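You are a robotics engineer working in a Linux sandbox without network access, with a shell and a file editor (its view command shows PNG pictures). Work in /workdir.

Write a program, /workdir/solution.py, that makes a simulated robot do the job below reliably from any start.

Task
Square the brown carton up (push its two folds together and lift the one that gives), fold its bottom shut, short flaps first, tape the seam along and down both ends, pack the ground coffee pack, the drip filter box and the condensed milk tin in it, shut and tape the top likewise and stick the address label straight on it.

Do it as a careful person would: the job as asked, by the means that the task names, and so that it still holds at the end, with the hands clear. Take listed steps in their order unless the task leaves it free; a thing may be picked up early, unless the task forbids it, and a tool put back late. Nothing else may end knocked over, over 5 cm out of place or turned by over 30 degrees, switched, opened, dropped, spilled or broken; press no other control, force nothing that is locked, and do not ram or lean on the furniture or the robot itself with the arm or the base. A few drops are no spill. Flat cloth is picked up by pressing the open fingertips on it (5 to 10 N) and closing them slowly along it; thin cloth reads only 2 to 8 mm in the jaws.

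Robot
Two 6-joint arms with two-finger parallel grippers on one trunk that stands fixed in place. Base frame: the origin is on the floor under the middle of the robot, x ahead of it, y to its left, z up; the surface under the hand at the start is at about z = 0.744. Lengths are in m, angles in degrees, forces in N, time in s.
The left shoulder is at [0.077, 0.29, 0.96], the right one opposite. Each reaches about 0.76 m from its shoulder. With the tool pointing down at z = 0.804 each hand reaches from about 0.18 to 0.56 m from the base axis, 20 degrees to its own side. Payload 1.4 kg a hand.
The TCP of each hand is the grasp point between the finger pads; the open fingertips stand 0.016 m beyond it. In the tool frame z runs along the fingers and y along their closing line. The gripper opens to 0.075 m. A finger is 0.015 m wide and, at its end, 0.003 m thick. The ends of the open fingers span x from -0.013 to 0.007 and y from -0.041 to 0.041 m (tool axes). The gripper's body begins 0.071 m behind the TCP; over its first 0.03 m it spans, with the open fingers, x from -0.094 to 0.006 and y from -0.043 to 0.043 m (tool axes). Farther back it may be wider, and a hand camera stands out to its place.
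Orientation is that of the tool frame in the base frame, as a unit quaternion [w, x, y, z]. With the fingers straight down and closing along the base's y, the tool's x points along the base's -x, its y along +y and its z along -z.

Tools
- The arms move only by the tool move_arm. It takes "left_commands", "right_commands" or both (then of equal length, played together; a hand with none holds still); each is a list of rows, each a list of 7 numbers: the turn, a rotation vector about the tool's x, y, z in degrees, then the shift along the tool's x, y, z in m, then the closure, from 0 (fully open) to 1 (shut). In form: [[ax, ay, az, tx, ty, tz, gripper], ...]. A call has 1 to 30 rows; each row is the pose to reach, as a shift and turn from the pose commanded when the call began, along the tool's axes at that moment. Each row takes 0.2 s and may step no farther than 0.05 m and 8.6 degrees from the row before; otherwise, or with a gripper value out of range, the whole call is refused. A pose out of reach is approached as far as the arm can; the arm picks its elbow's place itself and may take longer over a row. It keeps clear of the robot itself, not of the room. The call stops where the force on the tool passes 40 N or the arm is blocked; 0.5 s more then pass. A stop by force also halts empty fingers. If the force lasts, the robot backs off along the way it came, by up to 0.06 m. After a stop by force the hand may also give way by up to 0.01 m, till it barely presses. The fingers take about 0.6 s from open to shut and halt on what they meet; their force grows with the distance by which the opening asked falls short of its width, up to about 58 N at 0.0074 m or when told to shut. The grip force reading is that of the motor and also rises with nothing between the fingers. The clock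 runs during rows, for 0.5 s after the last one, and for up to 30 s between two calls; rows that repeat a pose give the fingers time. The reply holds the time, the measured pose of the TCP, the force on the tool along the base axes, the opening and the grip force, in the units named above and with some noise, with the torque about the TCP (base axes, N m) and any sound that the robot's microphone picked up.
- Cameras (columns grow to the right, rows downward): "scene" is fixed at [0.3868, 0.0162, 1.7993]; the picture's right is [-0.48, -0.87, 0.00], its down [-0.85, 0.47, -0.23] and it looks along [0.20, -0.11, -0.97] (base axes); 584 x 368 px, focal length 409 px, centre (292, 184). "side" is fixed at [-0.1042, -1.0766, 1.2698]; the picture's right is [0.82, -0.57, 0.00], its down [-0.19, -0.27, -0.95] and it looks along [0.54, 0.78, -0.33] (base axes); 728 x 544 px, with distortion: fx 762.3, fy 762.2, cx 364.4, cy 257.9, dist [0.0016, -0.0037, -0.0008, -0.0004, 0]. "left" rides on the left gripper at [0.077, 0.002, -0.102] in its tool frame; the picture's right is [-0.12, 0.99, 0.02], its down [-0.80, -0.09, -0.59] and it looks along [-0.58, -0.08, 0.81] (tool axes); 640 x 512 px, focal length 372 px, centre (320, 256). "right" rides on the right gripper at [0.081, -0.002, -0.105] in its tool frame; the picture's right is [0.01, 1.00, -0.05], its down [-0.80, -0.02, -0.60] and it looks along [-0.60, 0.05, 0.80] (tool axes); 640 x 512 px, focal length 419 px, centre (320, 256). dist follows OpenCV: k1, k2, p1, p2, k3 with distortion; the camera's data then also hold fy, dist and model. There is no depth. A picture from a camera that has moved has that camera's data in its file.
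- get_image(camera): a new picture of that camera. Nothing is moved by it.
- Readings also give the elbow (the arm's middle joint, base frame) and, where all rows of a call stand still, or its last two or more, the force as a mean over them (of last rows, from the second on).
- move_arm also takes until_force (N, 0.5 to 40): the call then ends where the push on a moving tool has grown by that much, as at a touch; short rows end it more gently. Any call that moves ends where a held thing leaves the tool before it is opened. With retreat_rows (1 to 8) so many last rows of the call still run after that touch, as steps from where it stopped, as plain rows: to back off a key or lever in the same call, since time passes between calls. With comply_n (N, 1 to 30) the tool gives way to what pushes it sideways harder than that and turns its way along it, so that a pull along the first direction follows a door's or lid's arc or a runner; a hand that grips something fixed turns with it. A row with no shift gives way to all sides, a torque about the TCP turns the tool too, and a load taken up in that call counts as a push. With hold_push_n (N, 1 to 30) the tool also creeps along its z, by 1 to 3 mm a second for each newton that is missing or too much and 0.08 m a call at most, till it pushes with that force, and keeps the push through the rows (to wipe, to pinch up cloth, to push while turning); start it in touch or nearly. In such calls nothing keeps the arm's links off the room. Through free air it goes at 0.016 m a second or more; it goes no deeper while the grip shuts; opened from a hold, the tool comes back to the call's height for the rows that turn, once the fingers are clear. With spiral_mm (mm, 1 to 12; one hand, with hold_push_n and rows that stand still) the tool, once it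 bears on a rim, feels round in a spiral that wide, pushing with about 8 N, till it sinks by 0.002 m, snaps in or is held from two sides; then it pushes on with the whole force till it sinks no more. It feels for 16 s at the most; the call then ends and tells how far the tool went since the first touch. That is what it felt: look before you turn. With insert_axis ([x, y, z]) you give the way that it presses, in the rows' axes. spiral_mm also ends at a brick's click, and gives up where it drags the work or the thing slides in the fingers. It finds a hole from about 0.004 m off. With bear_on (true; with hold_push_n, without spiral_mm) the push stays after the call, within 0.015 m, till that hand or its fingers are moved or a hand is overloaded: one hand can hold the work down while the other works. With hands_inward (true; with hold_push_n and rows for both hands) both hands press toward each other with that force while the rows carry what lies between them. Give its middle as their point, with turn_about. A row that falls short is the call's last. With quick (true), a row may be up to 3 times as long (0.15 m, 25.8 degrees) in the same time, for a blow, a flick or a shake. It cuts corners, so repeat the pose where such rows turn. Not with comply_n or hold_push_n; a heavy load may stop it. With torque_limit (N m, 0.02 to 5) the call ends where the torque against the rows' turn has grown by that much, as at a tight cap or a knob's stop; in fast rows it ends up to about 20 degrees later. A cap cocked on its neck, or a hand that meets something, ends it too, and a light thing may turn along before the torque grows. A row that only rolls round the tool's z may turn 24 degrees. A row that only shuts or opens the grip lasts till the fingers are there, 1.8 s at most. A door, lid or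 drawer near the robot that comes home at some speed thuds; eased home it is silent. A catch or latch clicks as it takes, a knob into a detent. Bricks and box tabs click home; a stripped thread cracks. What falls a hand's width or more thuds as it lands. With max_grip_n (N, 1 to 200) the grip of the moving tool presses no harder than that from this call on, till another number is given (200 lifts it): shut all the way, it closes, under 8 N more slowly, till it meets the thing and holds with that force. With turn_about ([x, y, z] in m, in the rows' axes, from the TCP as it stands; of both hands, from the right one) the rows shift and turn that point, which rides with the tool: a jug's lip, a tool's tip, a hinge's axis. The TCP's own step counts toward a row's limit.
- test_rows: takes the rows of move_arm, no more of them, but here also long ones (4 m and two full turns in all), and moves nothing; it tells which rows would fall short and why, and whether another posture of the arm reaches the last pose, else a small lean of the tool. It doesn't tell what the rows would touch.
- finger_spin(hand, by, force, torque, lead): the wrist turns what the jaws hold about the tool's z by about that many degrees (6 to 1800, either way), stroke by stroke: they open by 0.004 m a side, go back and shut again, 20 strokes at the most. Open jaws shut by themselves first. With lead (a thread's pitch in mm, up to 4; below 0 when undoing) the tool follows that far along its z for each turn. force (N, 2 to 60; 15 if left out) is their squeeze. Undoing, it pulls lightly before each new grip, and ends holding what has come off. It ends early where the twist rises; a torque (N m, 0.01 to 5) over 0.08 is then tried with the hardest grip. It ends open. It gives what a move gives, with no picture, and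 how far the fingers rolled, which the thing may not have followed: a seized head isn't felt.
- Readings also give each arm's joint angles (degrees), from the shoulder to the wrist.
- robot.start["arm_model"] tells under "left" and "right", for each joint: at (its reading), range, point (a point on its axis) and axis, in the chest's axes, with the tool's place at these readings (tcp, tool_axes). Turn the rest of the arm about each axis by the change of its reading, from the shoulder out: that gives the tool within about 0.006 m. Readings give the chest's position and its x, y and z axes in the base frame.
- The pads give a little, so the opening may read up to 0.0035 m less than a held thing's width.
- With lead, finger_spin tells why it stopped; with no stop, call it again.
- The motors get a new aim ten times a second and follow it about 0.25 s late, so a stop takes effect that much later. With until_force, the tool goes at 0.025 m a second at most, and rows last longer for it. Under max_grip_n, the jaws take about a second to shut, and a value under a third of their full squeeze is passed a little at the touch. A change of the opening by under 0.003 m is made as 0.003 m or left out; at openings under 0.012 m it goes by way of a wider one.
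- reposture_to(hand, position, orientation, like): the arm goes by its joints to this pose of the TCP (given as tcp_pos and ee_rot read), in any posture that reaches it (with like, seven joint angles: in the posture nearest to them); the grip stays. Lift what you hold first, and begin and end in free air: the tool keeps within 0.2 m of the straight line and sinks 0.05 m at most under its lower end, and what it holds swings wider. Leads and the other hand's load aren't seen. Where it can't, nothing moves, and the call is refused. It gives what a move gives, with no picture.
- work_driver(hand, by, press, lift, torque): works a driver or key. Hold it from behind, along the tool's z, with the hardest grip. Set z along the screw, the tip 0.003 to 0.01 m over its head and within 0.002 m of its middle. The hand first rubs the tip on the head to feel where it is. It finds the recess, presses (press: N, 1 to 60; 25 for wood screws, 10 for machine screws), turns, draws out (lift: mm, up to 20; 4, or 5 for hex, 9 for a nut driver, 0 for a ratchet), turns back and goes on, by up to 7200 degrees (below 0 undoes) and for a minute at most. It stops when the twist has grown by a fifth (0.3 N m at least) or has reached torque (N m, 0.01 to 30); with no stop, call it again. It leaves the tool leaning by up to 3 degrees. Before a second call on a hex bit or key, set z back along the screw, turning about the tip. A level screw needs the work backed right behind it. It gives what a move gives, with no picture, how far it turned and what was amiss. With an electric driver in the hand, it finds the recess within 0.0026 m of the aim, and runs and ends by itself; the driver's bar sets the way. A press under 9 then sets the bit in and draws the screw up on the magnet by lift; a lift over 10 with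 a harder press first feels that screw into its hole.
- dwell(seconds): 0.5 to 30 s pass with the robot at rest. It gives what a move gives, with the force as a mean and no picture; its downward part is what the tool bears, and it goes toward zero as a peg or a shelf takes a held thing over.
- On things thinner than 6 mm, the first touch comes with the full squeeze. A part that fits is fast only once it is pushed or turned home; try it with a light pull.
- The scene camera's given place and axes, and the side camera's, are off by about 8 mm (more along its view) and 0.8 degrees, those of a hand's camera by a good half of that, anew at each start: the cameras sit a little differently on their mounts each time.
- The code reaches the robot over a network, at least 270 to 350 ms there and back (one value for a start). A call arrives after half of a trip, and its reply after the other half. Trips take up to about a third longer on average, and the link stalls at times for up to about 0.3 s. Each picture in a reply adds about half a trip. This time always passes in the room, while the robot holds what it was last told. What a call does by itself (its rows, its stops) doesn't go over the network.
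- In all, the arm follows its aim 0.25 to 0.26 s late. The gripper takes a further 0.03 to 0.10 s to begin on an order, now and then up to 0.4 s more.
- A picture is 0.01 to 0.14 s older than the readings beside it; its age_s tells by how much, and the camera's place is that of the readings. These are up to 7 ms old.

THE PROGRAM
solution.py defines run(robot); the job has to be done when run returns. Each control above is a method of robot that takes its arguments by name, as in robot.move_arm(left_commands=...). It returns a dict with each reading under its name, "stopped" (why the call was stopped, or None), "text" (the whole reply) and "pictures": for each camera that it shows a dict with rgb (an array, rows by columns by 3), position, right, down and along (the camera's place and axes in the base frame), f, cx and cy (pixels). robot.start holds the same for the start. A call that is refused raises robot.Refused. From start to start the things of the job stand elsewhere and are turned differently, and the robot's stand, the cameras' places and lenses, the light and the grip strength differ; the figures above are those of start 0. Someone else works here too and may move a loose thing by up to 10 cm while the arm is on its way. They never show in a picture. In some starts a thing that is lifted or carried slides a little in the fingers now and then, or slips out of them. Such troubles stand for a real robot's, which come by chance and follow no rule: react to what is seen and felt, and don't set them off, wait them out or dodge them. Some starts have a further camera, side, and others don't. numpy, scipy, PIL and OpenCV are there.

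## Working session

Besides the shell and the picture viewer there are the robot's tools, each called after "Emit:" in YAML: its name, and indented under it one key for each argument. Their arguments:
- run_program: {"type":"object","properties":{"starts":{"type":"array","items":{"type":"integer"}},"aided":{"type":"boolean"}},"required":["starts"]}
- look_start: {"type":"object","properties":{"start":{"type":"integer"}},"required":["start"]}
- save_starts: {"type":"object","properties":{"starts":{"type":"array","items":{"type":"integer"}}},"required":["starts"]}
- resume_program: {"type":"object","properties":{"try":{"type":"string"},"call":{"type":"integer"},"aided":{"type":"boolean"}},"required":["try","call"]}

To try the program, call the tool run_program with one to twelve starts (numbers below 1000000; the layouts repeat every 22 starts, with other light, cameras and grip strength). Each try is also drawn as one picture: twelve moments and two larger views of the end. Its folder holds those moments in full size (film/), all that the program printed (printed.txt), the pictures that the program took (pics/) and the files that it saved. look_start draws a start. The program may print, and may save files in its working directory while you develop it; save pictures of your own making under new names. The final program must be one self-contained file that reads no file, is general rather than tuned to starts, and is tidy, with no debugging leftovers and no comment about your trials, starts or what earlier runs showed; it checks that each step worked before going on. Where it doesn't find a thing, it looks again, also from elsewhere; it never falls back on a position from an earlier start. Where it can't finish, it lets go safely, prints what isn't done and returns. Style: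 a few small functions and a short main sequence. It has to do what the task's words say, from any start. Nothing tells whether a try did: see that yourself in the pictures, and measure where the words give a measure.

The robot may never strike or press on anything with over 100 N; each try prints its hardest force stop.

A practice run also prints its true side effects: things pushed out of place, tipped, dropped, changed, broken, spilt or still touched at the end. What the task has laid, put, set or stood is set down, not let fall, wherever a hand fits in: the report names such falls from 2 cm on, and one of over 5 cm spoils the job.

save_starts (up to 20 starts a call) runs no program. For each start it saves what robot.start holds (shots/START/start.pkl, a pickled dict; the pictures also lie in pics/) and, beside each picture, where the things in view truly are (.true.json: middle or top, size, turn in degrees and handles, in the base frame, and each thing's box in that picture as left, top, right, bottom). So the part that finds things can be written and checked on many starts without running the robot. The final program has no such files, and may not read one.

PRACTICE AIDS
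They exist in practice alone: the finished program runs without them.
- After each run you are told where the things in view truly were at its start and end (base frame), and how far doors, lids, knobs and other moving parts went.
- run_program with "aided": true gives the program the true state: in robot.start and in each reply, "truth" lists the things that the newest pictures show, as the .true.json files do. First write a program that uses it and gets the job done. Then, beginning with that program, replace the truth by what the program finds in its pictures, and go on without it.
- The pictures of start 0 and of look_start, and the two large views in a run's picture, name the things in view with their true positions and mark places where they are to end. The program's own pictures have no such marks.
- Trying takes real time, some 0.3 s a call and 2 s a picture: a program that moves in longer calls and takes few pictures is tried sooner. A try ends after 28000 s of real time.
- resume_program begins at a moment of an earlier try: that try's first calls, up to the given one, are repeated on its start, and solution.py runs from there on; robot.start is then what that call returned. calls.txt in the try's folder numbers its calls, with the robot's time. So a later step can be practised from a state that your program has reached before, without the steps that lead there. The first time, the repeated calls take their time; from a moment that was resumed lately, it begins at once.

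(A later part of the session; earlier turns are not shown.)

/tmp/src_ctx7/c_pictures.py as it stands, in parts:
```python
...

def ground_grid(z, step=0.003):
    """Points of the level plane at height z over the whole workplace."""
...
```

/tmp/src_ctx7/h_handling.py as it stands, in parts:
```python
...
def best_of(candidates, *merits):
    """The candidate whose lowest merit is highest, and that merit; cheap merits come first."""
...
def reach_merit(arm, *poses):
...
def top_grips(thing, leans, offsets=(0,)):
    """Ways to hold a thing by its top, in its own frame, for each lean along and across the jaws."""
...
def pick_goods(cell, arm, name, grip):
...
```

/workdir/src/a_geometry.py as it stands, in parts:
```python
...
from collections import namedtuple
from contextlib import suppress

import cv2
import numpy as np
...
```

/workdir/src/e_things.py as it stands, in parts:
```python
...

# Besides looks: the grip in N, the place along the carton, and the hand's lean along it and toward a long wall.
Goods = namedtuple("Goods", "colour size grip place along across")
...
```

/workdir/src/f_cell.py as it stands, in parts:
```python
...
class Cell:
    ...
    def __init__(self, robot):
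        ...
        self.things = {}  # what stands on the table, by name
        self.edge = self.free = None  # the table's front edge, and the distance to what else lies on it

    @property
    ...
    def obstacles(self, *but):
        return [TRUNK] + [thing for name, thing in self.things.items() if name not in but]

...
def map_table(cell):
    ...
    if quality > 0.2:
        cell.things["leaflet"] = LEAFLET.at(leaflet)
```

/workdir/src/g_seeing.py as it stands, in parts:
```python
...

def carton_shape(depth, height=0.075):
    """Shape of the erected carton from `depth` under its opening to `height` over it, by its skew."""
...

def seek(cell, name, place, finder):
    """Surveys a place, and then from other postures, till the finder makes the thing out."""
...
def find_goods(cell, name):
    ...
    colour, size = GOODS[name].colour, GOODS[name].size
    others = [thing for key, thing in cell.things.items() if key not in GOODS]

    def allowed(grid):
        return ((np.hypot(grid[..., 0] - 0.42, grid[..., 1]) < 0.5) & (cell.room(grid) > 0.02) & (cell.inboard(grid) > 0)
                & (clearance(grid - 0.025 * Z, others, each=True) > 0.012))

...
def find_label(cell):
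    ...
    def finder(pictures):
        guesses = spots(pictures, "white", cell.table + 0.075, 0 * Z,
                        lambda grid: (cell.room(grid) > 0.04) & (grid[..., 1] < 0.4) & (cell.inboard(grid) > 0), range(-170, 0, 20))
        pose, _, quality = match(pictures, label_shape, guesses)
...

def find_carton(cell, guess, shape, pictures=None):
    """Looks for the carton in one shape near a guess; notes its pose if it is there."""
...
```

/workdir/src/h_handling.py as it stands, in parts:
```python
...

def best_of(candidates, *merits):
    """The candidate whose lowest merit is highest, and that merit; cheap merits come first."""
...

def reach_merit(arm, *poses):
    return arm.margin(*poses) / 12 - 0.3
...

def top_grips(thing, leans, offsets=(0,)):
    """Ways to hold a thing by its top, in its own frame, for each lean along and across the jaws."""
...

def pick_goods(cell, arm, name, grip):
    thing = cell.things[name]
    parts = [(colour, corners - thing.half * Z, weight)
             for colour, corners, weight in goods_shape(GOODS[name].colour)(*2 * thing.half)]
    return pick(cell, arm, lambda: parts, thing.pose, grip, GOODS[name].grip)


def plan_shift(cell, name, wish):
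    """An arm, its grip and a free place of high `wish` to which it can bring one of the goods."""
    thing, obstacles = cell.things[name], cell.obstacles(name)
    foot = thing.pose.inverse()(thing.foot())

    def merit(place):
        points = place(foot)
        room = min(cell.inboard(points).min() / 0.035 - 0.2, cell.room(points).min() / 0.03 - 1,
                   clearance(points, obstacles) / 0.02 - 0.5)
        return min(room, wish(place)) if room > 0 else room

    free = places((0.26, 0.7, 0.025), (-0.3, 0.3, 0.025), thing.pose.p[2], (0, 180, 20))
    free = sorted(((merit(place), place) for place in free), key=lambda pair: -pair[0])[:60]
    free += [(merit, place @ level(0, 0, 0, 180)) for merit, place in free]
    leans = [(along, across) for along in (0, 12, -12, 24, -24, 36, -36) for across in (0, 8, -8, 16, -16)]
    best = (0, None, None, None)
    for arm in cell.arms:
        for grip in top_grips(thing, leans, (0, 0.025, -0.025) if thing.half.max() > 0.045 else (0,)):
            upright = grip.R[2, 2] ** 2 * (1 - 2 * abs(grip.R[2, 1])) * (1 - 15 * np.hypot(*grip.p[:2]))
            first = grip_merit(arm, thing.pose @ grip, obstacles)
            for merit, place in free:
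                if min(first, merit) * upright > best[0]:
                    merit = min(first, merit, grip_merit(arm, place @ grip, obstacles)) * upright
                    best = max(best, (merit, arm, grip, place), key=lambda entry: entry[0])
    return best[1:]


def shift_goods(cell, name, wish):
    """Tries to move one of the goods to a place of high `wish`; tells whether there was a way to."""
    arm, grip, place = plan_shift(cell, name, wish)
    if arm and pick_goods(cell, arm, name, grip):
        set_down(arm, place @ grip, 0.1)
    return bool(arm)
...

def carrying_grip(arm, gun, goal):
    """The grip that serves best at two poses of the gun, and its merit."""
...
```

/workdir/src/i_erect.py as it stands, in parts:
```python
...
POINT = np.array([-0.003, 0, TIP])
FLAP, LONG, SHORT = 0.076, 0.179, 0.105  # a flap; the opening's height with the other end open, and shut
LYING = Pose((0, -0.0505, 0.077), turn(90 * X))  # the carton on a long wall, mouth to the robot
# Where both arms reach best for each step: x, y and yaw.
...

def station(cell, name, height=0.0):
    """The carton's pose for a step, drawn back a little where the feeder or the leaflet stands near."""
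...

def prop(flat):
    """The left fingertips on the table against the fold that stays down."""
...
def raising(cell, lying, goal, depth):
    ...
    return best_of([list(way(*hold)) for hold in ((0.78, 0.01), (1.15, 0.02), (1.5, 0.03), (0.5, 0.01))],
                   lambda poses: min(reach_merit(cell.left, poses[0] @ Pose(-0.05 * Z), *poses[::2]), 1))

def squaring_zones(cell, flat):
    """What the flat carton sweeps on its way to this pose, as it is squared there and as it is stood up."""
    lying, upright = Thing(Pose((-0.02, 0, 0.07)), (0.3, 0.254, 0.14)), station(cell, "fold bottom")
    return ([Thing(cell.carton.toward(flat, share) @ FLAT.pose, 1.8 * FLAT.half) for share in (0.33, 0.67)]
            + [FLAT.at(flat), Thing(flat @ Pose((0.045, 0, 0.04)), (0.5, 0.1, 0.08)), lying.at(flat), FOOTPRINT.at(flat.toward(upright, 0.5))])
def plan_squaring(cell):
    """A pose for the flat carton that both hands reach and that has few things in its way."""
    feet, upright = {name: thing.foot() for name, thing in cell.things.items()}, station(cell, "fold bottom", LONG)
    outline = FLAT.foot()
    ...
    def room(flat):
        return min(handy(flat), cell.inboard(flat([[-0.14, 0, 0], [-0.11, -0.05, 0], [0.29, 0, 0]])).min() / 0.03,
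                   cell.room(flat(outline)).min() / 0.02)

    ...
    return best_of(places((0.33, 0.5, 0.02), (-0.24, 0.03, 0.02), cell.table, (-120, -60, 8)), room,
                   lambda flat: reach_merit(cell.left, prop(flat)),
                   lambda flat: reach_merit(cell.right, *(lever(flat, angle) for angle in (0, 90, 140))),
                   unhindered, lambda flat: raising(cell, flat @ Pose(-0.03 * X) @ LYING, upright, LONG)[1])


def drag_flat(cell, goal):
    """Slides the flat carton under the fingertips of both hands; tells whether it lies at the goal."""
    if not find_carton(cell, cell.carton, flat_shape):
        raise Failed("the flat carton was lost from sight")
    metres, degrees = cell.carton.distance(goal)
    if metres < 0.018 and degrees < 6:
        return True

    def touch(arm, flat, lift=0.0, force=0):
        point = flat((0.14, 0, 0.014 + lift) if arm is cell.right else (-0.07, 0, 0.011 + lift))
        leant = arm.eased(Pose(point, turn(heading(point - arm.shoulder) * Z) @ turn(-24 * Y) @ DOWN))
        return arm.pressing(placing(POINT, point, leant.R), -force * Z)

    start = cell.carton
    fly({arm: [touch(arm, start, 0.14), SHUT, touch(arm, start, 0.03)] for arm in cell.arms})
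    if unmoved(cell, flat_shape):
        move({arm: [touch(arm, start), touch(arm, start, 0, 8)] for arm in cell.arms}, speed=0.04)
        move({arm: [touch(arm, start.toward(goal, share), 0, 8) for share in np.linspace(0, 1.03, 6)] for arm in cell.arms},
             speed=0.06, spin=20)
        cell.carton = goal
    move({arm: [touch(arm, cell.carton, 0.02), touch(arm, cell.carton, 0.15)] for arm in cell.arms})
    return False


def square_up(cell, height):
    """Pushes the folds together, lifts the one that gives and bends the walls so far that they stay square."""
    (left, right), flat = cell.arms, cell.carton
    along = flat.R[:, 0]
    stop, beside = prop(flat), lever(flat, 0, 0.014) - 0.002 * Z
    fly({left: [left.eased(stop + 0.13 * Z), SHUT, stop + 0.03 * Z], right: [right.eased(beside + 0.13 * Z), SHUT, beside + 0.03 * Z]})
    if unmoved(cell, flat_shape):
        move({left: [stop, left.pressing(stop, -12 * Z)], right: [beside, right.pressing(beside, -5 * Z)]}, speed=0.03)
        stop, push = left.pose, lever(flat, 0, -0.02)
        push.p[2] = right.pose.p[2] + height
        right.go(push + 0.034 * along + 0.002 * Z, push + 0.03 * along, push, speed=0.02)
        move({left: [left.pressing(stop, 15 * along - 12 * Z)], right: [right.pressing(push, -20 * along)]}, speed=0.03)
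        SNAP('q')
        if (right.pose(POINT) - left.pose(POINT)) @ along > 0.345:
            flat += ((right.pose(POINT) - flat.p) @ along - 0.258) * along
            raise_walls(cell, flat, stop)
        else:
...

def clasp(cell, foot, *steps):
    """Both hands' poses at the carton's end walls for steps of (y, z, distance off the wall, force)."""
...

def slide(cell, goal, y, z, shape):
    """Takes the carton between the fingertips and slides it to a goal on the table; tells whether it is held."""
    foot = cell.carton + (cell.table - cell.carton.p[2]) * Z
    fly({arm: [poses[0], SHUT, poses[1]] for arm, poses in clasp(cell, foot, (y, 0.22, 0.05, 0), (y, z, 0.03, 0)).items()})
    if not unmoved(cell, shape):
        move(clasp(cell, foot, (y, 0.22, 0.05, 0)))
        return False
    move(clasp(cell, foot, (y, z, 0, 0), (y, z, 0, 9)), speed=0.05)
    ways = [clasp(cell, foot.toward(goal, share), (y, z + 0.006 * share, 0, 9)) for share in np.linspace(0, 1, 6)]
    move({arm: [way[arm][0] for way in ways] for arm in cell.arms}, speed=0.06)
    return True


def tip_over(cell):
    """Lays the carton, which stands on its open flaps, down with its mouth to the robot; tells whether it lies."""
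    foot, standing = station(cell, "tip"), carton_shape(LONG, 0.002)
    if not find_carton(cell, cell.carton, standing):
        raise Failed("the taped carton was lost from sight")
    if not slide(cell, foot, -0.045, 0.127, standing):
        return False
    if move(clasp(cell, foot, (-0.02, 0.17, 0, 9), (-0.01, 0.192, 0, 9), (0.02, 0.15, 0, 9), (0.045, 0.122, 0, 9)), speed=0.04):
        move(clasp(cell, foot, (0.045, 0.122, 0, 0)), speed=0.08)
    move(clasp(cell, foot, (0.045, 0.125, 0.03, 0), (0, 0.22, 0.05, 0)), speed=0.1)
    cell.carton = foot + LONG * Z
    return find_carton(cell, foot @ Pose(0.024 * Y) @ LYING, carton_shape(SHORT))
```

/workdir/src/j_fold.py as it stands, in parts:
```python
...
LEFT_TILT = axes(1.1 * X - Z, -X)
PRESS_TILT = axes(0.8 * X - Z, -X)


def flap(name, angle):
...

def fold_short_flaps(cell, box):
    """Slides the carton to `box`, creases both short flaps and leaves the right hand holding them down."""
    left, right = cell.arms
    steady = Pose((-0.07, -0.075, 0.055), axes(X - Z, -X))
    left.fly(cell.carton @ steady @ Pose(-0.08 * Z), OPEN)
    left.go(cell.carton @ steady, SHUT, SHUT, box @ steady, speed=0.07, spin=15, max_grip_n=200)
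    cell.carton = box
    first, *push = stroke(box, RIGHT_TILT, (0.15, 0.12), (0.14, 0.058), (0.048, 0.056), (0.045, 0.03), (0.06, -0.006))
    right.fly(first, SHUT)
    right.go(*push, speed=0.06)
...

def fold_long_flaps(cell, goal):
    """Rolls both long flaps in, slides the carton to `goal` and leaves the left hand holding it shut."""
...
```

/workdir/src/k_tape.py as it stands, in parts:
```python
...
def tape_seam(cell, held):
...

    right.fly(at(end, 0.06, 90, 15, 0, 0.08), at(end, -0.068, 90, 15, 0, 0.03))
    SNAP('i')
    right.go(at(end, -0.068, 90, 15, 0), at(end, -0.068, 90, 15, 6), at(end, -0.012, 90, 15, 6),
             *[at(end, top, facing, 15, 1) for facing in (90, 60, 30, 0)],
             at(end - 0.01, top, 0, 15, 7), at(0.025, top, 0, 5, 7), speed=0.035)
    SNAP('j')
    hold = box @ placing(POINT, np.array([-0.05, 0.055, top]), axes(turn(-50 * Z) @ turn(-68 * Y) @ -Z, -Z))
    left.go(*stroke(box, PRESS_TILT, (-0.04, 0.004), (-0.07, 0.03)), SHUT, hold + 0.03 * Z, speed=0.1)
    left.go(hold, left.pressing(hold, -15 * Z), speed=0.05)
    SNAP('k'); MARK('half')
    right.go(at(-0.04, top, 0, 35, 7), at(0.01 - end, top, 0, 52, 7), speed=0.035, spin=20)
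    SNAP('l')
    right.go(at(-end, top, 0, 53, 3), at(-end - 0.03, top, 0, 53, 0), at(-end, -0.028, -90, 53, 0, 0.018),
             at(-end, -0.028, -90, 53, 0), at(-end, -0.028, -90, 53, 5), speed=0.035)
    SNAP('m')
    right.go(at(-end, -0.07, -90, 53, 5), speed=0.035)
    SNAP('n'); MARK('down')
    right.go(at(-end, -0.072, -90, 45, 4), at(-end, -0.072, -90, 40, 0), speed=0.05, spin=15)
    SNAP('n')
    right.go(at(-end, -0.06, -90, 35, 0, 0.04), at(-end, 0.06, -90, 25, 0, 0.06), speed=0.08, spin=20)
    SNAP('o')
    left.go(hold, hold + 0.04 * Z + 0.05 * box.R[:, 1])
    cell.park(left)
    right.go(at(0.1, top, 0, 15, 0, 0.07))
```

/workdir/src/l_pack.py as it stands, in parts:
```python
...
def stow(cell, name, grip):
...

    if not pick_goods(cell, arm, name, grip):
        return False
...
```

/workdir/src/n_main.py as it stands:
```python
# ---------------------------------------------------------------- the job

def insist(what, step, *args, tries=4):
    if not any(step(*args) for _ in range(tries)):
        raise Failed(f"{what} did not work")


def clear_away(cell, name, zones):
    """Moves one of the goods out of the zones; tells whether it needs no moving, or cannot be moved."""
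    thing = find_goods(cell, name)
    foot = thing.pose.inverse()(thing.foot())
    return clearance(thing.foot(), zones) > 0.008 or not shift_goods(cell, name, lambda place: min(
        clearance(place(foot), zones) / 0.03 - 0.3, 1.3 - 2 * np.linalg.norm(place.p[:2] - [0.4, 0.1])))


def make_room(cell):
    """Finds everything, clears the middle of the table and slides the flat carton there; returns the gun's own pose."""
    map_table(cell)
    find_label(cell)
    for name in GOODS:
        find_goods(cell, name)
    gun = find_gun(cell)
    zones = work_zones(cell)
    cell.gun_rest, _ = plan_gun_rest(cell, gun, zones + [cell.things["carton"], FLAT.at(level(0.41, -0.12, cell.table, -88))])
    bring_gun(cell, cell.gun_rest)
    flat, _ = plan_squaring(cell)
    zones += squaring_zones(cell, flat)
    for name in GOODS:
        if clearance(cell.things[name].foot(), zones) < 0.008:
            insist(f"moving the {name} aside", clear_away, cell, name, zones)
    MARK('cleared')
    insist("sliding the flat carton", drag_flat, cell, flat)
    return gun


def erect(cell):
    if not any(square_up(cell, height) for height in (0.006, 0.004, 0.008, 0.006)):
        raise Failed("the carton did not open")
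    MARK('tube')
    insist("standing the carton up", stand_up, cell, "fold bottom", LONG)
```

```bash
cd /workdir/dev && python3 - <<'E'
from ed import *
sub('c_pictures.py','''def ground_grid''','''def arm_beads(arm, pose):
    """Points along the middle of the forearm, the wrist and the hand's body."""
    _, places, directions = arm.chain(arm.joints(pose))
    return np.r_[np.linspace(places[2], places[3], 5), [places[4], places[4] - 0.075 * arm.sign * directions[4]],
                 pose([(-0.044, 0, -0.08), (0.066, 0, -0.117)])]


def ground_grid''')
sub('f_cell.py','''        self.edge = self.free = None  # the table's front edge, and the distance to what else lies on it
''','''        self.fixtures = [TRUNK]  # what the arms themselves have to keep clear of
        self.edge = self.free = None  # the table's front edge, and the distance to what else lies on it
        self.stations = {}  # where the carton and the gun are to be, by step
        self.slant = {"front": 0, "back": 0}  # how far the long flaps lean in when let go
''')
sub('f_cell.py','return [TRUNK] + [thing','return self.fixtures + [thing')
sub('f_cell.py','cell.things["leaflet"] = LEAFLET.at(leaflet)','cell.fixtures.append(LEAFLET.at(leaflet))')
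sub('g_seeing.py','others = [thing for key, thing in cell.things.items() if key not in GOODS]','others = cell.obstacles(*GOODS)')
sub('g_seeing.py','& (cell.room(grid) > 0.02) & (cell.inboard(grid) > 0)\n','& (cell.room(grid) > 0.02) & on_table(cell, grid)\n')
sub('g_seeing.py','lambda grid: (cell.room(grid) > 0.04) & (grid[..., 1] < 0.4) & (cell.inboard(grid) > 0)','lambda grid: on_table(cell, grid) & (grid[..., 1] < 0.4)')
sub('g_seeing.py','def seek(','''def on_table(cell, points):
    """Whether points lie over the table, and neither at nor behind the leaflet."""
    before = points[..., None, :] - np.arange(0, 0.3, 0.05)[:, None] * cell.edge.R[:, 0]
    return (cell.inboard(points) > 0) & (clearance(before, cell.fixtures, each=True).min(-1) > 0.03)


def seek(''')
cut('g_seeing.py','def carton_shape','def on_table','''def carton_shape(depth, front=0, back=0):
    """Shape, by its skew, of the carton that reaches `depth` under its opening and whose long flaps lean in."""
    rims = [(side * (0.077 - FLAP * np.sin(np.radians(angle))), FLAP * np.cos(np.radians(angle)))
            for side, angle in ((-1, front), (1, back))]
    corners = np.r_[box_corners((-0.112, 0.112), (-0.077, 0.077), (-depth, 0.002)), [(x, *rim) for x in (-0.11, 0.11) for rim in rims]]
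    return lambda skew=0.0: [("card", corners @ [X, turn(-skew * Z) @ Y, Z], 1)]


''')
cut('g_seeing.py','def find_carton',None,'''def find_carton(cell, shape, *guesses):
    """Looks for the carton in one shape, where it was or else near the guesses; notes its pose if it is there."""
    guesses = [[Pose(guess.p + shift, turn(yaw * Z) @ guess.R) for yaw in (-20, 0, 20)
                for shift in box_corners((-0.07, 0, 0.07), (-0.07, 0, 0.07), (0,))] for guess in guesses or [cell.carton]]
    pose, skew, quality = match(cell.survey(cell.carton.p), shape, guesses, (0.0,), 4.0)
    SEEN("carton", pose, skew, quality)
    if quality > 0.75:
        corners = shape()[0][1]
        cell.carton, cell.things["carton"] = pose, Thing(pose @ Pose((corners.min(0) + corners.max(0)) / 2), np.ptp(corners, axis=0))
    return quality > 0.75


def locate_carton(cell, shape, *guesses):
    expect(find_carton(cell, shape, *guesses), "the carton does not look as it should")


def expect_unmoved(cell, shape):
    """Checks that the scene camera still shows the carton where it was found."""
    pose, _, quality = match([cell.look()], shape, [[cell.carton]])
    CLOSE(cell.carton, pose, quality)
    expect(pose.distance(cell.carton)[0] < 0.022, "the carton has been moved")


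''')
sub('e_things.py','# Besides looks','''FLAP, LONG, SHORT = 0.076, 0.179, 0.105  # a flap; the height of the carton's opening with its other end open, and shut
# Besides looks''')

cut('h_handling.py','def reach_merit','def top_grips','''def reach_merit(cell, arm, *poses):
    """Above 0 where the arm can take these poses, clear of the trunk and the leaflet; 1 with room to spare."""
    reach = arm.margin(*poses) / 12 - 0.2
    if reach < 0:
        return reach
    return min(reach, clearance(np.concatenate([arm_beads(arm, pose) for pose in poses]), cell.fixtures) / 0.02 - 1.6, 1)


def grip_merit(cell, arm, pose, obstacles):
    """Above 0 where the open hand can come down to this pose; 1 where it has room and reach to spare."""
    reach = reach_merit(cell, arm, pose, pose @ HOVER)
    return reach if reach < 0 else min(reach, clearance(pose(HAND_POINTS), obstacles) / 0.015 - 0.2)


def pick(cell, arm, shape, pose, grip, force):
    """Takes hold of a thing after a last look from close by; returns the thing's pose."""
    arm.fly(arm.eased(pose @ grip + 0.2 * Z), OPEN, arm.eased(pose @ grip @ HOVER + 0.06 * Z))
    shift = arm.settle(pose @ grip @ HOVER)
    seen, _, quality = match([cell.look(arm)], shape, [[pose]])
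    CLOSE(pose, seen, quality)
    expect(quality > 0.3 and (seen @ grip).distance(pose @ grip)[0] < 0.02, "it has been moved")
    if seen.distance(pose)[1] > 10:
        seen = pose + ((seen @ grip).p - (pose @ grip).p)
    arm.go(seen @ grip @ Pose(-0.04 * Z) + shift, seen @ grip + shift, speed=0.05)
    arm.go(SHUT, SHUT, max_grip_n=force)
    expect(0.012 < arm.gap < 0.07, "the grip missed")
    arm.origin = arm.aim
    return seen


def let_go(arm):
    arm.origin, arm.load = None, Arm.load
    arm.go(arm.aim, OPEN, OPEN, arm.eased(arm.aim @ HOVER), arm.eased(arm.aim @ HOVER + 0.12 * Z))


def lift(arm, rise):
    arm.go(*[arm.eased(arm.aim + share * rise * Z) for share in (0.2, 0.6, 1)], speed=0.1)


def set_down(arm, pose, over):
    """Carries what the arm holds to a tool pose, passing that high over it."""
    lift(arm, max(pose.p[2] + over - arm.aim.p[2], 0))
    arm.fly(arm.eased(pose + over * Z), speed=0.13)
    arm.go(arm.eased(pose + 0.025 * Z), speed=0.1)
    arm.go(pose, speed=0.04)
    let_go(arm)


def retreat(cell):
    """Has the idle hands put back what they hold and rise clear."""
    for arm in cell.idle[::-1]:
        with suppress(Stopped):
            if arm.origin:
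                set_down(arm, arm.origin, 0.21)
        with suppress(Stopped):
            if arm.origin or arm.aim.p[2] < cell.table + 0.28:
                let_go(arm)


def insist(step, cell, *args, tries=5):
    """Repeats a step till it tells that it is done, drawing back whenever it is stopped."""
    reason = "it did not work"
    for _ in range(tries):
        try:
            if done := step(cell, *args):
                return done
        except Stopped as stop:
            reason = stop
            NOTE("STOPPED", step.__name__, stop)
            retreat(cell)
    raise Failed(reason)


''')
sub('h_handling.py','def best_of','HOVER = Pose(-0.045 * Z)\n\n\ndef best_of')
sub('h_handling.py','grip_merit(arm, thing.pose','grip_merit(cell, arm, thing.pose')
sub('h_handling.py','grip_merit(arm, place @ grip','grip_merit(cell, arm, place @ grip')
sub('h_handling.py','''    if arm and pick_goods(cell, arm, name, grip):
''','''    if arm:
        pick_goods(cell, arm, name, grip)
''')
sub('h_handling.py','    return pick(cell, arm, lambda','    pick(cell, arm, lambda')
cut('h_handling.py','def carrying_grip',None,'''def carrying_grip(cell, gun, goal):
    """The grip that serves best at two poses of the gun, and its merit."""
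    return best_of(GUN_GRIPS, lambda grip: min(grip_merit(cell, cell.right, pose @ grip, cell.obstacles("gun")) for pose in (gun, goal)))


def take_gun(cell, gun, grip):
    """Grips the gun with the right hand; returns the hand's pose in the gun's frame."""
    arm = cell.right
    held = pick(cell, arm, gun_shape, gun, grip, 200).inverse() @ arm.pose
    held.p[1] = grip.p[1]
    arm.load = (5.6, held.inverse()([-0.1, 0.05, 0]))
    return held


def bring_gun(cell, station):
    """Lays the gun at one of its stations; returns its pose once it is seen to lie there."""
    gun, goal = find_gun(cell), cell.stations[station]
    metres, degrees = GUN.at(gun).pose.distance(GUN.at(goal).pose)
    if metres < 0.022 and degrees < 10:
        return gun
    set_down(cell.right, goal @ take_gun(cell, gun, carrying_grip(cell, gun, goal)[0]), 0.06)
    return None


def plan_gun_rest(cell, gun, zones):
    """A place out of the zones, if possible its own, at which the gun can be taken for taping."""
    foot, middle = GUN.foot(), GUN.at(gun).pose
    foot = foot[(foot[:, 0] > -0.17) | (np.abs(foot[:, 1] - 0.032) < 0.02)]

    def room(place):
        points = place(foot)
        metres, degrees = middle.distance(GUN.at(place).pose)
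        return min(cell.inboard(points).min() / 0.03, cell.room(points).min() / 0.03 - 0.3,
                   clearance(points, zones + cell.fixtures) / 0.04, 1 if place is gun else 0.8 - metres - degrees / 900)

    rests = places((0, 0.62, 0.025), (-0.8, -0.38, 0.025), gun.p[2], (-180, 180, 10))
    return best_of([gun] + [place @ GUN.pose.inverse() for place in rests], room,
                   lambda place: grip_merit(cell, cell.right, place @ GUN_GRIPS[0], cell.fixtures + zones),
                   lambda place: carrying_grip(cell, gun, place)[1])


''')

sub('i_erect.py','''FLAP, LONG, SHORT = 0.076, 0.179, 0.105  # a flap; the opening's height with the other end open, and shut
''','')
cut('i_erect.py','def station(','def prop','''def plan_stations(cell):
    """The carton's foot for each step, drawn back a little where the feeder or the leaflet stands near."""
    for name, (x, y, yaw) in STATIONS.items():
        for back in np.arange(0, 0.041, 0.005):
            cell.stations[name] = level(x, y, cell.table, yaw) - back * cell.edge.R[:, 0]
            foot = FOOTPRINT.at(cell.stations[name]).foot()
            if clearance(foot, [cell.things["feeder"], *cell.fixtures]) > (0.055 if name == "tip" else 0.025):
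                break
    return [FOOTPRINT.at(cell.stations[name]) for name in STATIONS] + [FOOTPRINT.at(cell.stations["tip"] + 0.04 * X)]


''')
sub('i_erect.py','min(reach_merit(cell.left, poses[0] @ Pose(-0.05 * Z), *poses[::2]), 1))','reach_merit(cell, cell.left, poses[0] @ Pose(-0.06 * Z), *poses[::2]))')
sub('i_erect.py','station(cell, "fold bottom")\n','cell.stations["fold bottom"]\n')
sub('i_erect.py','station(cell, "fold bottom", LONG)','cell.stations["fold bottom"] + LONG * Z')
sub('i_erect.py','cell.room(flat(outline)).min() / 0.02)','clearance(flat(outline), cell.fixtures) / 0.015)')
sub('i_erect.py','reach_merit(cell.left, prop(flat))','reach_merit(cell, cell.left, prop(flat))')
sub('i_erect.py','reach_merit(cell.right, *(lever(flat, angle) for angle in (0, 90, 140)))','reach_merit(cell, cell.right, lever(flat, 0, 0.02), lever(flat, 90, -0.02), lever(flat, 135, -0.03))')
sub('i_erect.py','flat @ Pose(-0.03 * X) @ LYING','flat @ Pose(-0.04 * X) @ LYING')
cut('i_erect.py','def drag_flat','def clasp','''def drag_flat(cell, goal):
    """Slides the flat carton under the fingertips of both hands; tells whether it lies at the goal."""
    locate_carton(cell, flat_shape)
    start, spots = cell.carton, {cell.left: np.array([-0.08, 0, 0.011]), cell.right: np.array([0.18, 0, 0.014])}
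    metres, degrees = start.distance(goal)
    if metres < 0.016 and degrees < 5:
        return True

    def touch(arm, flat, lift=0.0, press=0, pull=0):
        point, way = flat(spots[arm] + lift * Z), goal(spots[arm]) - start(spots[arm])
        leant = arm.eased(Pose(point, turn(heading(point - arm.shoulder) * Z) @ turn(-24 * Y) @ DOWN))
        return arm.pressing(placing(POINT, point, leant.R), pull * way / max(np.linalg.norm(way), 0.03) - press * Z)

    fly({arm: [touch(arm, start, 0.14), SHUT, touch(arm, start, 0.03)] for arm in cell.arms})
    expect_unmoved(cell, flat_shape)
    move({arm: [touch(arm, start), touch(arm, start, 0, 8)] for arm in cell.arms}, speed=0.04)
    move({arm: [touch(arm, start.toward(goal, share), 0, 8, 4) for share in np.linspace(0, 1, 6)] for arm in cell.arms},
         speed=0.06, spin=20)
    cell.carton = start.toward(goal, 0.85)
    move({arm: [touch(arm, goal, 0.02), touch(arm, goal, 0.15)] for arm in cell.arms})
    return False


def square_up(cell, heights):
    """Pushes the folds together and lifts the one that gives; tells whether the carton lies open."""
    (left, right), flat = cell.arms, cell.carton
    if find_carton(cell, carton_shape(LONG), flat @ Pose(-0.025 * X) @ LYING):
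        return True
    locate_carton(cell, flat_shape)
    flat, along = cell.carton, cell.carton.R[:, 0]
    stop, beside = prop(flat), lever(flat, 0, 0.014) - 0.002 * Z
    fly({left: [left.eased(stop + 0.13 * Z), SHUT, stop + 0.03 * Z], right: [right.eased(beside + 0.13 * Z), SHUT, beside + 0.03 * Z]})
    expect_unmoved(cell, flat_shape)
    move({left: [stop, left.pressing(stop, -12 * Z)], right: [beside, right.pressing(beside, -5 * Z)]}, speed=0.03)
    stop, push = left.pose, lever(flat, 0, -0.02)
    push.p[2] = right.pose.p[2] + next(heights)
    right.go(push + 0.034 * along + 0.002 * Z, push + 0.03 * along, push, speed=0.02)
    move({left: [left.pressing(stop, 15 * along - 12 * Z)], right: [right.pressing(push, -20 * along)]}, speed=0.03)
    SNAP('q')
    if span(cell) > 0.345:
        raise_walls(cell, flat + ((right.pose(POINT) - flat.p) @ along - 0.258) * along, stop)
    else:
        move({left: [stop], right: [push + 0.03 * along + 0.01 * Z]}, speed=0.06)
    move({arm: [arm.eased(arm.aim + 0.12 * Z)] for arm in cell.arms if arm.aim.p[2] < 1})
    return False


def span(cell):
    return np.linalg.norm(cell.right.pose(POINT) - cell.left.pose(POINT))


def raise_walls(cell, flat, stop):
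    """Lifts the fold and, if the carton opens, bends the walls so far that they spring back to square."""
    left, right = cell.arms

    def arc(*steps):
        move({left: [left.pressing(stop, force / 2 * flat.R[:, 0] - 12 * Z) for _, force in steps],
              right: [right.pressing(lever(flat, angle), force * unit(flat(-0.11 * X) - lever(flat, angle)(POINT)))
                      for angle, force in steps]}, speed=0.05)

    arc((12, 23), (25, 16), (40, 7))
    NOTE("span", span(cell))
    if span(cell) > 0.365:
        arc((20, 7), (0, 7), (0, -4))
        return
    arc((55, 2), (70, 0), (85, 0))
    right.go(right.pressing(lever(flat, 88), -6 * Z), speed=0.03)
    left.go(stop, stop + 0.03 * Z - 0.005 * flat.R[:, 0], left.eased(stop + 0.2 * Z - 0.07 * flat.R[:, 0]))
    cell.park(left)
    right.go(*[right.pressing(lever(flat, angle), -4 * Z) for angle in (95, 105, 115, 125, 135, *[143] * 8)], speed=0.05)
    SNAP('r')
    right.go(*[right.pressing(lever(flat, angle), -Z) for angle in (135, 125, 115, 105, 95, 90)],
             lever(flat, 90) + 0.04 * Z, speed=0.05)


def pinch(arm, pose, force):
    arm.go(pose, SHUT, SHUT, speed=0.08, max_grip_n=force)
    expect(0.0008 < arm.gap < 0.012, "the fingers missed the flap")


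def stand_up(cell, station, depth):
    """Stands the lying carton up at a station, mouth upward; tells whether it stands."""
    left, goal, shape = cell.left, cell.stations[station] + depth * Z, carton_shape(depth)
    locate_carton(cell, shape, cell.carton, goal)
    if cell.carton.R[2, 2] > 0.9:
        return True
    (first, *way), merit = raising(cell, cell.carton, goal, depth)
    NOTE("raising", merit)
    left.fly(first @ Pose(-0.06 * Z) + 0.06 * Z, OPEN, first @ Pose(-0.06 * Z))
    expect_unmoved(cell, shape)
    pinch(left, first, 40)
    left.go(*way, speed=0.1, spin=25)
    left.go(way[-1] - 0.02 * Z, speed=0.04)
    left.go(0.3, 0.3, left.aim @ Pose(-0.08 * Z))
    return False


''')
cut('i_erect.py','def slide',None,'''def slide(cell, goal, y, z, shape):
    """Takes the standing carton between the fingertips and slides its foot to a goal."""
    foot = level(*cell.carton.p[:2], cell.table, heading(cell.carton.R[:, 0]))
    fly({arm: [poses[0], SHUT, poses[1]] for arm, poses in clasp(cell, foot, (y, z + 0.09, 0.05, 0), (y, z, 0.03, 0)).items()})
    expect_unmoved(cell, shape)
    move(clasp(cell, foot, (y, z, 0, 0), (y, z, 0, 9)), speed=0.05)
    ways = [clasp(cell, foot.toward(goal, share), (y, z + 0.006 * share, 0, 9)) for share in np.linspace(0, 1, 6)]
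    move({arm: [way[arm][0] for way in ways] for arm in cell.arms}, speed=0.06)
    cell.carton = goal @ foot.inverse() @ cell.carton


def tip_over(cell):
    """Lays the carton, which stands on its open flaps, down with its mouth to the robot; tells whether it lies."""
    foot, shape = cell.stations["tip"], carton_shape(SHORT)
    inverted = level(*cell.carton.p[:2], cell.table + FLAP, heading(cell.carton.R[:, 0])) @ Pose(R=turn(180 * X))
    locate_carton(cell, shape, inverted, foot @ Pose(0.024 * Y) @ LYING)
    if cell.carton.R[2, 2] > -0.9:
        return True
    slide(cell, foot, -0.045, 0.127, shape)
    SNAP('t')
    move(clasp(cell, foot, (-0.02, 0.17, 0, 9), (-0.01, 0.192, 0, 9), (0.02, 0.15, 0, 9), (0.045, 0.122, 0, 9)), speed=0.04)
    SNAP('u')
    move(clasp(cell, foot, (0.045, 0.122, 0, 0), (0.045, 0.125, 0.03, 0), (0, 0.22, 0.05, 0)), speed=0.09)
    return False


''')

cut('j_fold.py','def fold_short_flaps','    first, *push','''def fold_short_flaps(cell, box):
    """Slides the carton to `box`, creases both short flaps and leaves the right hand holding them down."""
    left, right = cell.arms
    steady = Pose((-0.07, -0.075, 0.055), axes(X - Z, -X))
    left.fly(cell.carton @ steady @ Pose(-0.08 * Z), OPEN)
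    pinch(left, cell.carton @ steady, 200)
    left.go(box @ steady, speed=0.07, spin=15)
    cell.carton = box
''')
cut('j_fold.py','def fold_long_flaps',None,'''def fold_back_flap(cell):
    """Rolls the back flap over the short ones, which the right hand leaves halfway."""
    (left, right), box = cell.arms, cell.carton
    first, *rest = roll(box, "back", 0, 42)
    left.go(*stroke(box, LEFT_TILT, (-0.15, 0.06)), 0.3, first @ Pose(-0.06 * Z))
    pinch(left, first, 200)
    left.go(*rest, speed=0.05)
    SNAP('d')
    right.go(right.aim @ Pose(-0.14 * Z), speed=0.1)
    cell.park(right)
    left.go(*roll(box, "back", 42, 82), speed=0.05)
    cell.slant["back"] = 36
    SNAP('e')
    left.go(*roll(box, "back", 82, 42), 0.5, 0.5, speed=0.08)
    left.go(left.aim @ Pose(-0.06 * Z))


def fold_front_flap(cell, goal):
    """Rolls the front flap in, slides the carton to `goal` and leaves the left hand holding it shut."""
    (left, right), box = cell.arms, cell.carton
    first, *rest = roll(box, "front", cell.slant["front"], 82)
    left.fly(first @ Pose(-0.06 * Z), 0.3)
    pinch(left, first, 200)
    left.go(*rest, speed=0.05)
    cell.slant["front"] = 36
    SNAP('f')
    left.go(*roll(box, "front", 82, 70), roll(goal, "front", 70, 70)[0], speed=0.07, spin=20)
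    cell.carton = goal
    above, touching, pinned = map(right.eased, stroke(goal, RIGHT_TILT, (0.05, 0.09), (0.05, 0.025), (0.05, 0.003), y=-0.025))
    right.fly(above, SHUT, touching)
    move({left: roll(goal, "front", 80, 80)[:1], right: [pinned, right.pressing(pinned, -7 * Z)]}, speed=0.04)
    left.go(0.85, 0.85, left.aim @ Pose(-0.06 * Z), speed=0.06)
    SNAP('g')
    press_shut(cell, 0.015)
    right.go(pinned, above)
    SNAP('h')


def press_shut(cell, aside=0.0):
    """Brings both long flaps down with the open left hand, which may come from a little aside."""
    way = [cell.carton @ placing(POINT, np.array(point), PRESS_TILT) for point in (
        (-0.15, 0, 0.06), (-0.13, aside, 0.085), (-0.04, aside, 0.08), (-0.04, aside, 0.05), (-0.04, 0, 0.035))]
    cell.left.fly(way[0], OPEN, *way[1:3])
    cell.left.go(*way[3:], cell.carton @ PRESS, speed=0.05)
    bear_down(cell)
    cell.slant = {"front": 50, "back": 50}


def bear_down(cell):
    cell.left.go(cell.left.pressing(cell.carton @ PRESS, -16 * Z), speed=0.05)


def shut(cell, end, depth):
    """Folds in the flaps that are not creased yet and leaves the left hand holding them all down."""
    locate_carton(cell, carton_shape(depth, **cell.slant))
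    if not cell.slant["back"]:
        fold_short_flaps(cell, cell.stations["fold " + end] + depth * Z)
        fold_back_flap(cell)
    if cell.slant["front"] < 50:
        fold_front_flap(cell, cell.stations["tape " + end] + depth * Z)
    else:
        press_shut(cell)


''')
sub('j_fold.py','PRESS_TILT = axes(0.8 * X - Z, -X)\n','PRESS_TILT = axes(0.8 * X - Z, -X)\nPRESS = placing(POINT, np.array([-0.04, 0, 0.004]), PRESS_TILT)\n')

cut('k_tape.py','    right.fly(at(end, 0.06',None,'''    right.fly(at(end, 0.06, 90, 15, 0, 0.08), at(end, -0.068, 90, 15, 0, 0.03))
    SNAP('i')
    heard = right.go(at(end, -0.068, 90, 15, 0), at(end, -0.068, 90, 15, 6), at(end, -0.012, 90, 15, 6),
                     *[at(end, top, facing, 15, 1) for facing in (90, 60, 30, 0)],
                     at(end - 0.01, top, 0, 15, 7), at(0.025, top, 0, 5, 7), speed=0.035)
    SNAP('j')
    expect("rip" in heard, "no tape came off the roll")
    hold = box @ placing(POINT, np.array([-0.05, 0.055, top]), axes(turn(-50 * Z) @ turn(-68 * Y) @ -Z, -Z))
    left.go(*stroke(box, PRESS_TILT, (-0.04, 0.004), (-0.07, 0.03)), SHUT, hold + 0.03 * Z, speed=0.1)
    left.go(hold, left.pressing(hold, -15 * Z), speed=0.05)
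    SNAP('k')
    right.go(at(-0.04, top, 0, 35, 7), at(0.01 - end, top, 0, 52, 7), speed=0.035, spin=20)
    SNAP('l')
    right.go(at(-end, top, 0, 53, 3), at(-end - 0.03, top, 0, 53, 0), at(-end, -0.028, -90, 53, 0, 0.018),
             at(-end, -0.028, -90, 53, 0), at(-end, -0.028, -90, 53, 5), speed=0.035)
    right.go(at(-end, -0.07, -90, 53, 5), speed=0.035)
    SNAP('n')
    right.go(at(-end, -0.072, -90, 45, 4), at(-end, -0.072, -90, 40, 0), speed=0.05, spin=15)
    right.go(at(-end, -0.06, -90, 35, 0, 0.04), at(-end, 0.06, -90, 25, 0, 0.06), speed=0.08, spin=20)
    SNAP('o')
    left.go(hold, hold + 0.04 * Z + 0.05 * box.R[:, 1])
    cell.park(left)
    right.go(at(0.1, top, 0, 15, 0, 0.07), at(end, 0.06, 90, 15, 0, 0.08))


def fetch_gun(cell, depth):
    """Has a look at the shut carton and takes up the gun for taping; returns the hand's pose on it."""
    gun = insist(bring_gun, cell, "gun rest")
    locate_carton(cell, carton_shape(depth, 90, 90))
    held = take_gun(cell, gun, GUN_GRIPS[0])
    lift(cell.right, depth + 0.06)
    return held


def shut_and_tape(cell, end, depth):
    """Shuts and tapes the upper end of the carton; tells whether it stays shut."""
    shut(cell, end, depth)
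    MARK('shut_' + end)
    cell.left.busy = True
    held = cell.held = insist(fetch_gun, cell, depth)
    cell.left.busy = False
    bear_down(cell)
    tape_seam(cell, held)
    set_down(cell.right, cell.stations["gun rest"] @ held, depth + 0.06)
    locate_carton(cell, carton_shape(depth, 90, 90))
    cell.slant = {"front": 0, "back": 0}
    return True


''')

cut('l_pack.py','    if not pick_goods',None,'''    pick_goods(cell, arm, name, grip)
    y = np.sign(goods.across) * (0.056 - arm.gap / 2)
    lift(arm, 0.21)
    arm.fly(over(0.3, 0.21), speed=0.12)
    expect_unmoved(cell, carton_shape(SHORT))
    arm.go(over(0.3, 0.15), over(0.5, 0.1), over(1, 0.058), speed=0.08)
    arm.go(over(1, FLOOR), speed=0.04)
    SNAP('s')
    expect(arm.gap > 0.03 and arm.pose.p[2] < arm.aim.p[2] + 0.018, f"the {name} did not reach the carton's floor")
    arm.origin = None
    del cell.things[name]
    arm.go(*[max(1 - (arm.gap + 0.012) / OPENING, OPEN)] * 2, over(0.8, 0.05), speed=0.06)
    arm.go(over(0.3, 0.12), over(0.3, 0.19))


def pack(cell, name):
    """Brings one of the goods within the right hand's reach, or into the carton; tells whether it is in."""
    if name not in cell.things:
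        return True
    locate_carton(cell, carton_shape(SHORT))
    thing = find_goods(cell, name)
    obstacles, grips = cell.obstacles(name), top_grips(thing, [(GOODS[name].along, 0)])

    def best_grip(place):
        return best_of(grips, lambda grip: grip_merit(cell, cell.right, place @ grip, obstacles))

    grip, merit = best_grip(thing.pose)
    if merit > 0:
        stow(cell, name, grip)
    elif not shift_goods(cell, name, lambda place: best_grip(place)[1]):
        raise Failed(f"the {name} cannot be brought within reach")
    return name not in cell.things


''')
open('/workdir/src/m_label.py','w').write('''# ---------------------------------------------------------------- labelling

LABEL_PLACE = level(0, 0.03, 0.002, -90)


def laying(box, way, angle, up=0.0):
    """The left hand as it holds the label, raised by an angle, with its far end over its place."""
    return box @ LABEL_PLACE @ placing(POINT, [0, 0.057, up] - 0.099 * turn(-angle * X) @ Y, turn(-27 * X) @ axes(Y, way * X))


def peel_label(cell):
    """Pinches the label's free end and draws it off the feeder; returns which way round the hand is."""
    left, label = cell.left, find_label(cell)
    grips = [(label @ Pose((0, -0.056, 0), turn(-tilt * X) @ axes(Y, way * X)), way) for tilt in (25, 30, 35, 40) for way in (-1, 1)]
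    others = cell.obstacles("feeder")
    (grip, way), merit = best_of(grips, lambda pair: min(grip_merit(cell, left, pair[0], others), 0.6, reach_merit(
        cell, left, laying(cell.carton, pair[1], 35, 0.04), laying(cell.carton, pair[1], 4))))
    NOTE("label grip", way, merit)
    left.fly(left.eased(grip @ Pose(-0.07 * Z) + 0.08 * Z), 0.5)
    shift = left.settle(grip @ Pose(-0.05 * Z))
    seen, _, quality = match([cell.look(left), cell.look()], label_shape, [[label]])
    CLOSE(label, seen, quality)
    expect(seen.distance(label)[0] < 0.02, "the label has been moved")
    left.go(grip + shift + 0.003 * Z, SHUT, SHUT, speed=0.04, max_grip_n=200)
    back = -0.03 * label.R[:, 1]
    left.go(left.aim + back + 0.01 * Z, left.aim + 2 * back + 0.07 * Z, speed=0.03)
    SNAP('v')
    lift(left, 0.08)
    return way


def dab(cell, x, y):
    """Presses the right fingertips on a point of the carton's top."""
    right = cell.right
    above, touching = map(right.eased, stroke(cell.carton, RIGHT_TILT, (x, 0.025), (x, 0.004), y=y))
    return [above, touching, right.pressing(touching, -5 * Z), touching, above]


def stick_label(cell):
    """Lays the label on the carton and presses it on; tells whether it is seen to lie straight there."""
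    left, right = cell.arms
    locate_carton(cell, carton_shape(SHORT, 90, 90))
    place = cell.carton @ LABEL_PLACE
    seen, _, quality = match([cell.look(), cell.look(right)], lambda: label_shape()[:1], [[place]])
    CLOSE(place, seen, quality)
    if quality > 0.3 and seen.distance(place)[0] < 0.06:
        if seen.distance(place)[1] > 8:
            print("The label does not lie straight.")
        return True
    way, box = peel_label(cell), cell.carton
    left.fly(laying(box, way, 35, 0.04), speed=0.12)
    SNAP('w')
    left.go(*[laying(box, way, angle) for angle in (35, 25, 15, 8, 4)], speed=0.03)
    above, *press, lifted, _ = dab(cell, 0.04, 0.03)
    right.fly(above + 0.04 * Z, SHUT)
    right.go(*press, speed=0.04)
    SNAP('x')
    left.go(0.85, 0.85, left.aim - 0.04 * box.R[:, 0], speed=0.03)
    cell.park(left)
    right.go(lifted, above, *[pose for x in (0.04, 0, -0.045) for y in (0.008, 0.052) for pose in dab(cell, x, y)], speed=0.06)
    lift(right, 0.08)
    return False


''')
open('/workdir/src/n_main.py','w').write('''# ---------------------------------------------------------------- the job

def clear_away(cell, name, zones):
    """Moves one of the goods out of the zones; tells whether it needs no moving, or cannot be moved."""
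    thing = find_goods(cell, name)
    foot = thing.pose.inverse()(thing.foot())
    return clearance(thing.foot(), zones) > 0.008 or not shift_goods(cell, name, lambda place: min(
        clearance(place(foot), zones) / 0.03 - 0.3, 1.3 - 2 * np.linalg.norm(place.p[:2] - [0.4, 0.1])))


def look_around(cell):
    calibrate(cell)
    MARK('cal')
    map_table(cell)
    find_label(cell)
    for name in GOODS:
        find_goods(cell, name)
    cell.stations["gun home"] = find_gun(cell)
    return True


def make_room(cell):
    """Clears the middle of the table and slides the flat carton there."""
    zones = plan_stations(cell)
    cell.stations["gun rest"], _ = plan_gun_rest(
        cell, cell.stations["gun home"], zones + [cell.things["carton"], FLAT.at(level(0.41, -0.12, cell.table, -88))])
    insist(bring_gun, cell, "gun rest")
    flat, _ = plan_squaring(cell)
    zones += squaring_zones(cell, flat)
    for name in GOODS:
        if clearance(cell.things[name].foot(), zones) < 0.008:
            insist(clear_away, cell, name, zones)
    MARK('cleared')
    return insist(drag_flat, cell, flat)


def make_way(cell):
    """Slides the parcel off the gun's own place; tells whether that is free."""
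    shape, home = carton_shape(SHORT, 90, 90), GUN.at(cell.stations["gun home"])
    locate_carton(cell, shape)
    if clearance(cell.things["carton"].foot(), [home]) > 0.03:
        return True
    goal, _ = best_of(places((0.34, 0.48, 0.02), (-0.22, 0, 0.02), cell.table, (-100, -60, 10)),
                      lambda foot: min(clearance(FOOTPRINT.at(foot).foot(), [home, *cell.obstacles("carton")]) / 0.07,
                                       cell.inboard(foot.p) / 0.09, 1.2 - np.linalg.norm((foot.p - cell.carton.p)[:2])),
                      lambda foot: min(reach_merit(cell, arm, *poses) + 0.5 for arm, poses in clasp(cell, foot, (0, 0.08, 0.03, 0)).items()))
    slide(cell, goal, 0, 0.075, shape)
    move(clasp(cell, goal, (0, 0.075, 0, 9), (0, 0.075, 0, 0), (0, 0.08, 0.03, 0), (0, 0.17, 0.05, 0)), speed=0.09)
    return False


def job():
    """The steps in their order: what each does, its function and its arguments."""
    return [("finding the things", look_around),
            ("making room", make_room),
            ("squaring the carton up", square_up, cycle((0.007, 0.009, 0.005))),
            ("standing it on its top", stand_up, "fold bottom", LONG),
            ("shutting and taping its bottom", shut_and_tape, "bottom", LONG),
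            ("laying it down", tip_over),
            ("standing it on its bottom", stand_up, "pack", SHORT),
            *[(f"packing the {name}", pack, name) for name in GOODS],
            ("shutting and taping its top", shut_and_tape, "top", SHORT),
            ("sticking the label on", stick_label),
            ("freeing the tape gun's place", make_way),
            ("putting the tape gun back", bring_gun, "gun home")]


def run(robot):
    cell, steps = Cell(robot), job()
    try:
        while steps:
            _, step, *args = steps[0]
            insist(step, cell, *args)
            del steps[0]
    except (Failed, robot.Refused) as trouble:
        print(f"Not done: {', '.join(step[0] for step in steps)} ({trouble}).")
        cell.left.busy = False
        retreat(cell)
    with suppress(Stopped):
        cell.park()


''')
sub('a_geometry.py','from contextlib import suppress\n','from contextlib import suppress\nfrom itertools import cycle\n')
open('/workdir/src/z_dev.py','a').write('def NOTE(*a): pass\n')
E
cat >> harness.py <<'E'

NAMES='seen room tube inverted bottom lying upright coffee drip tin top label way home'.split()
def drive(robot,state=None,first='seen',last='home',snaps=True,pre=None):
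    """runs the job's steps first..last (named by the mark that follows them)"""
    import sol
    p,c=begin(robot,state); hooks(p,c)
    def mark(n):
        if n=='cal': gauge(p,c)
        p.mark(n)
    sol.MARK=mark; sol.NOTE=lambda *a:log('  NOTE',*[round(x,3) if isinstance(x,float) else x for x in a])
    def snap(t):
        if not snaps or (snaps is not True and t not in snaps): return
        p.snap(t)
        if t in 'ijklno' and 'red tape gun' in p.T:
            from exp import rep; log('     ',rep(p,c))
    sol.SNAP=snap
    def job():
        if pre: pre(p,c)
        for n,(_,step,*args) in list(zip(NAMES,sol.job()))[NAMES.index(first):NAMES.index(last)+1]:
            sol.insist(step,c,*args); p.mark(n)
    guarded(p,job)
E
./b.sh; python3 -c "import sol"
```

```text
(no output)
```

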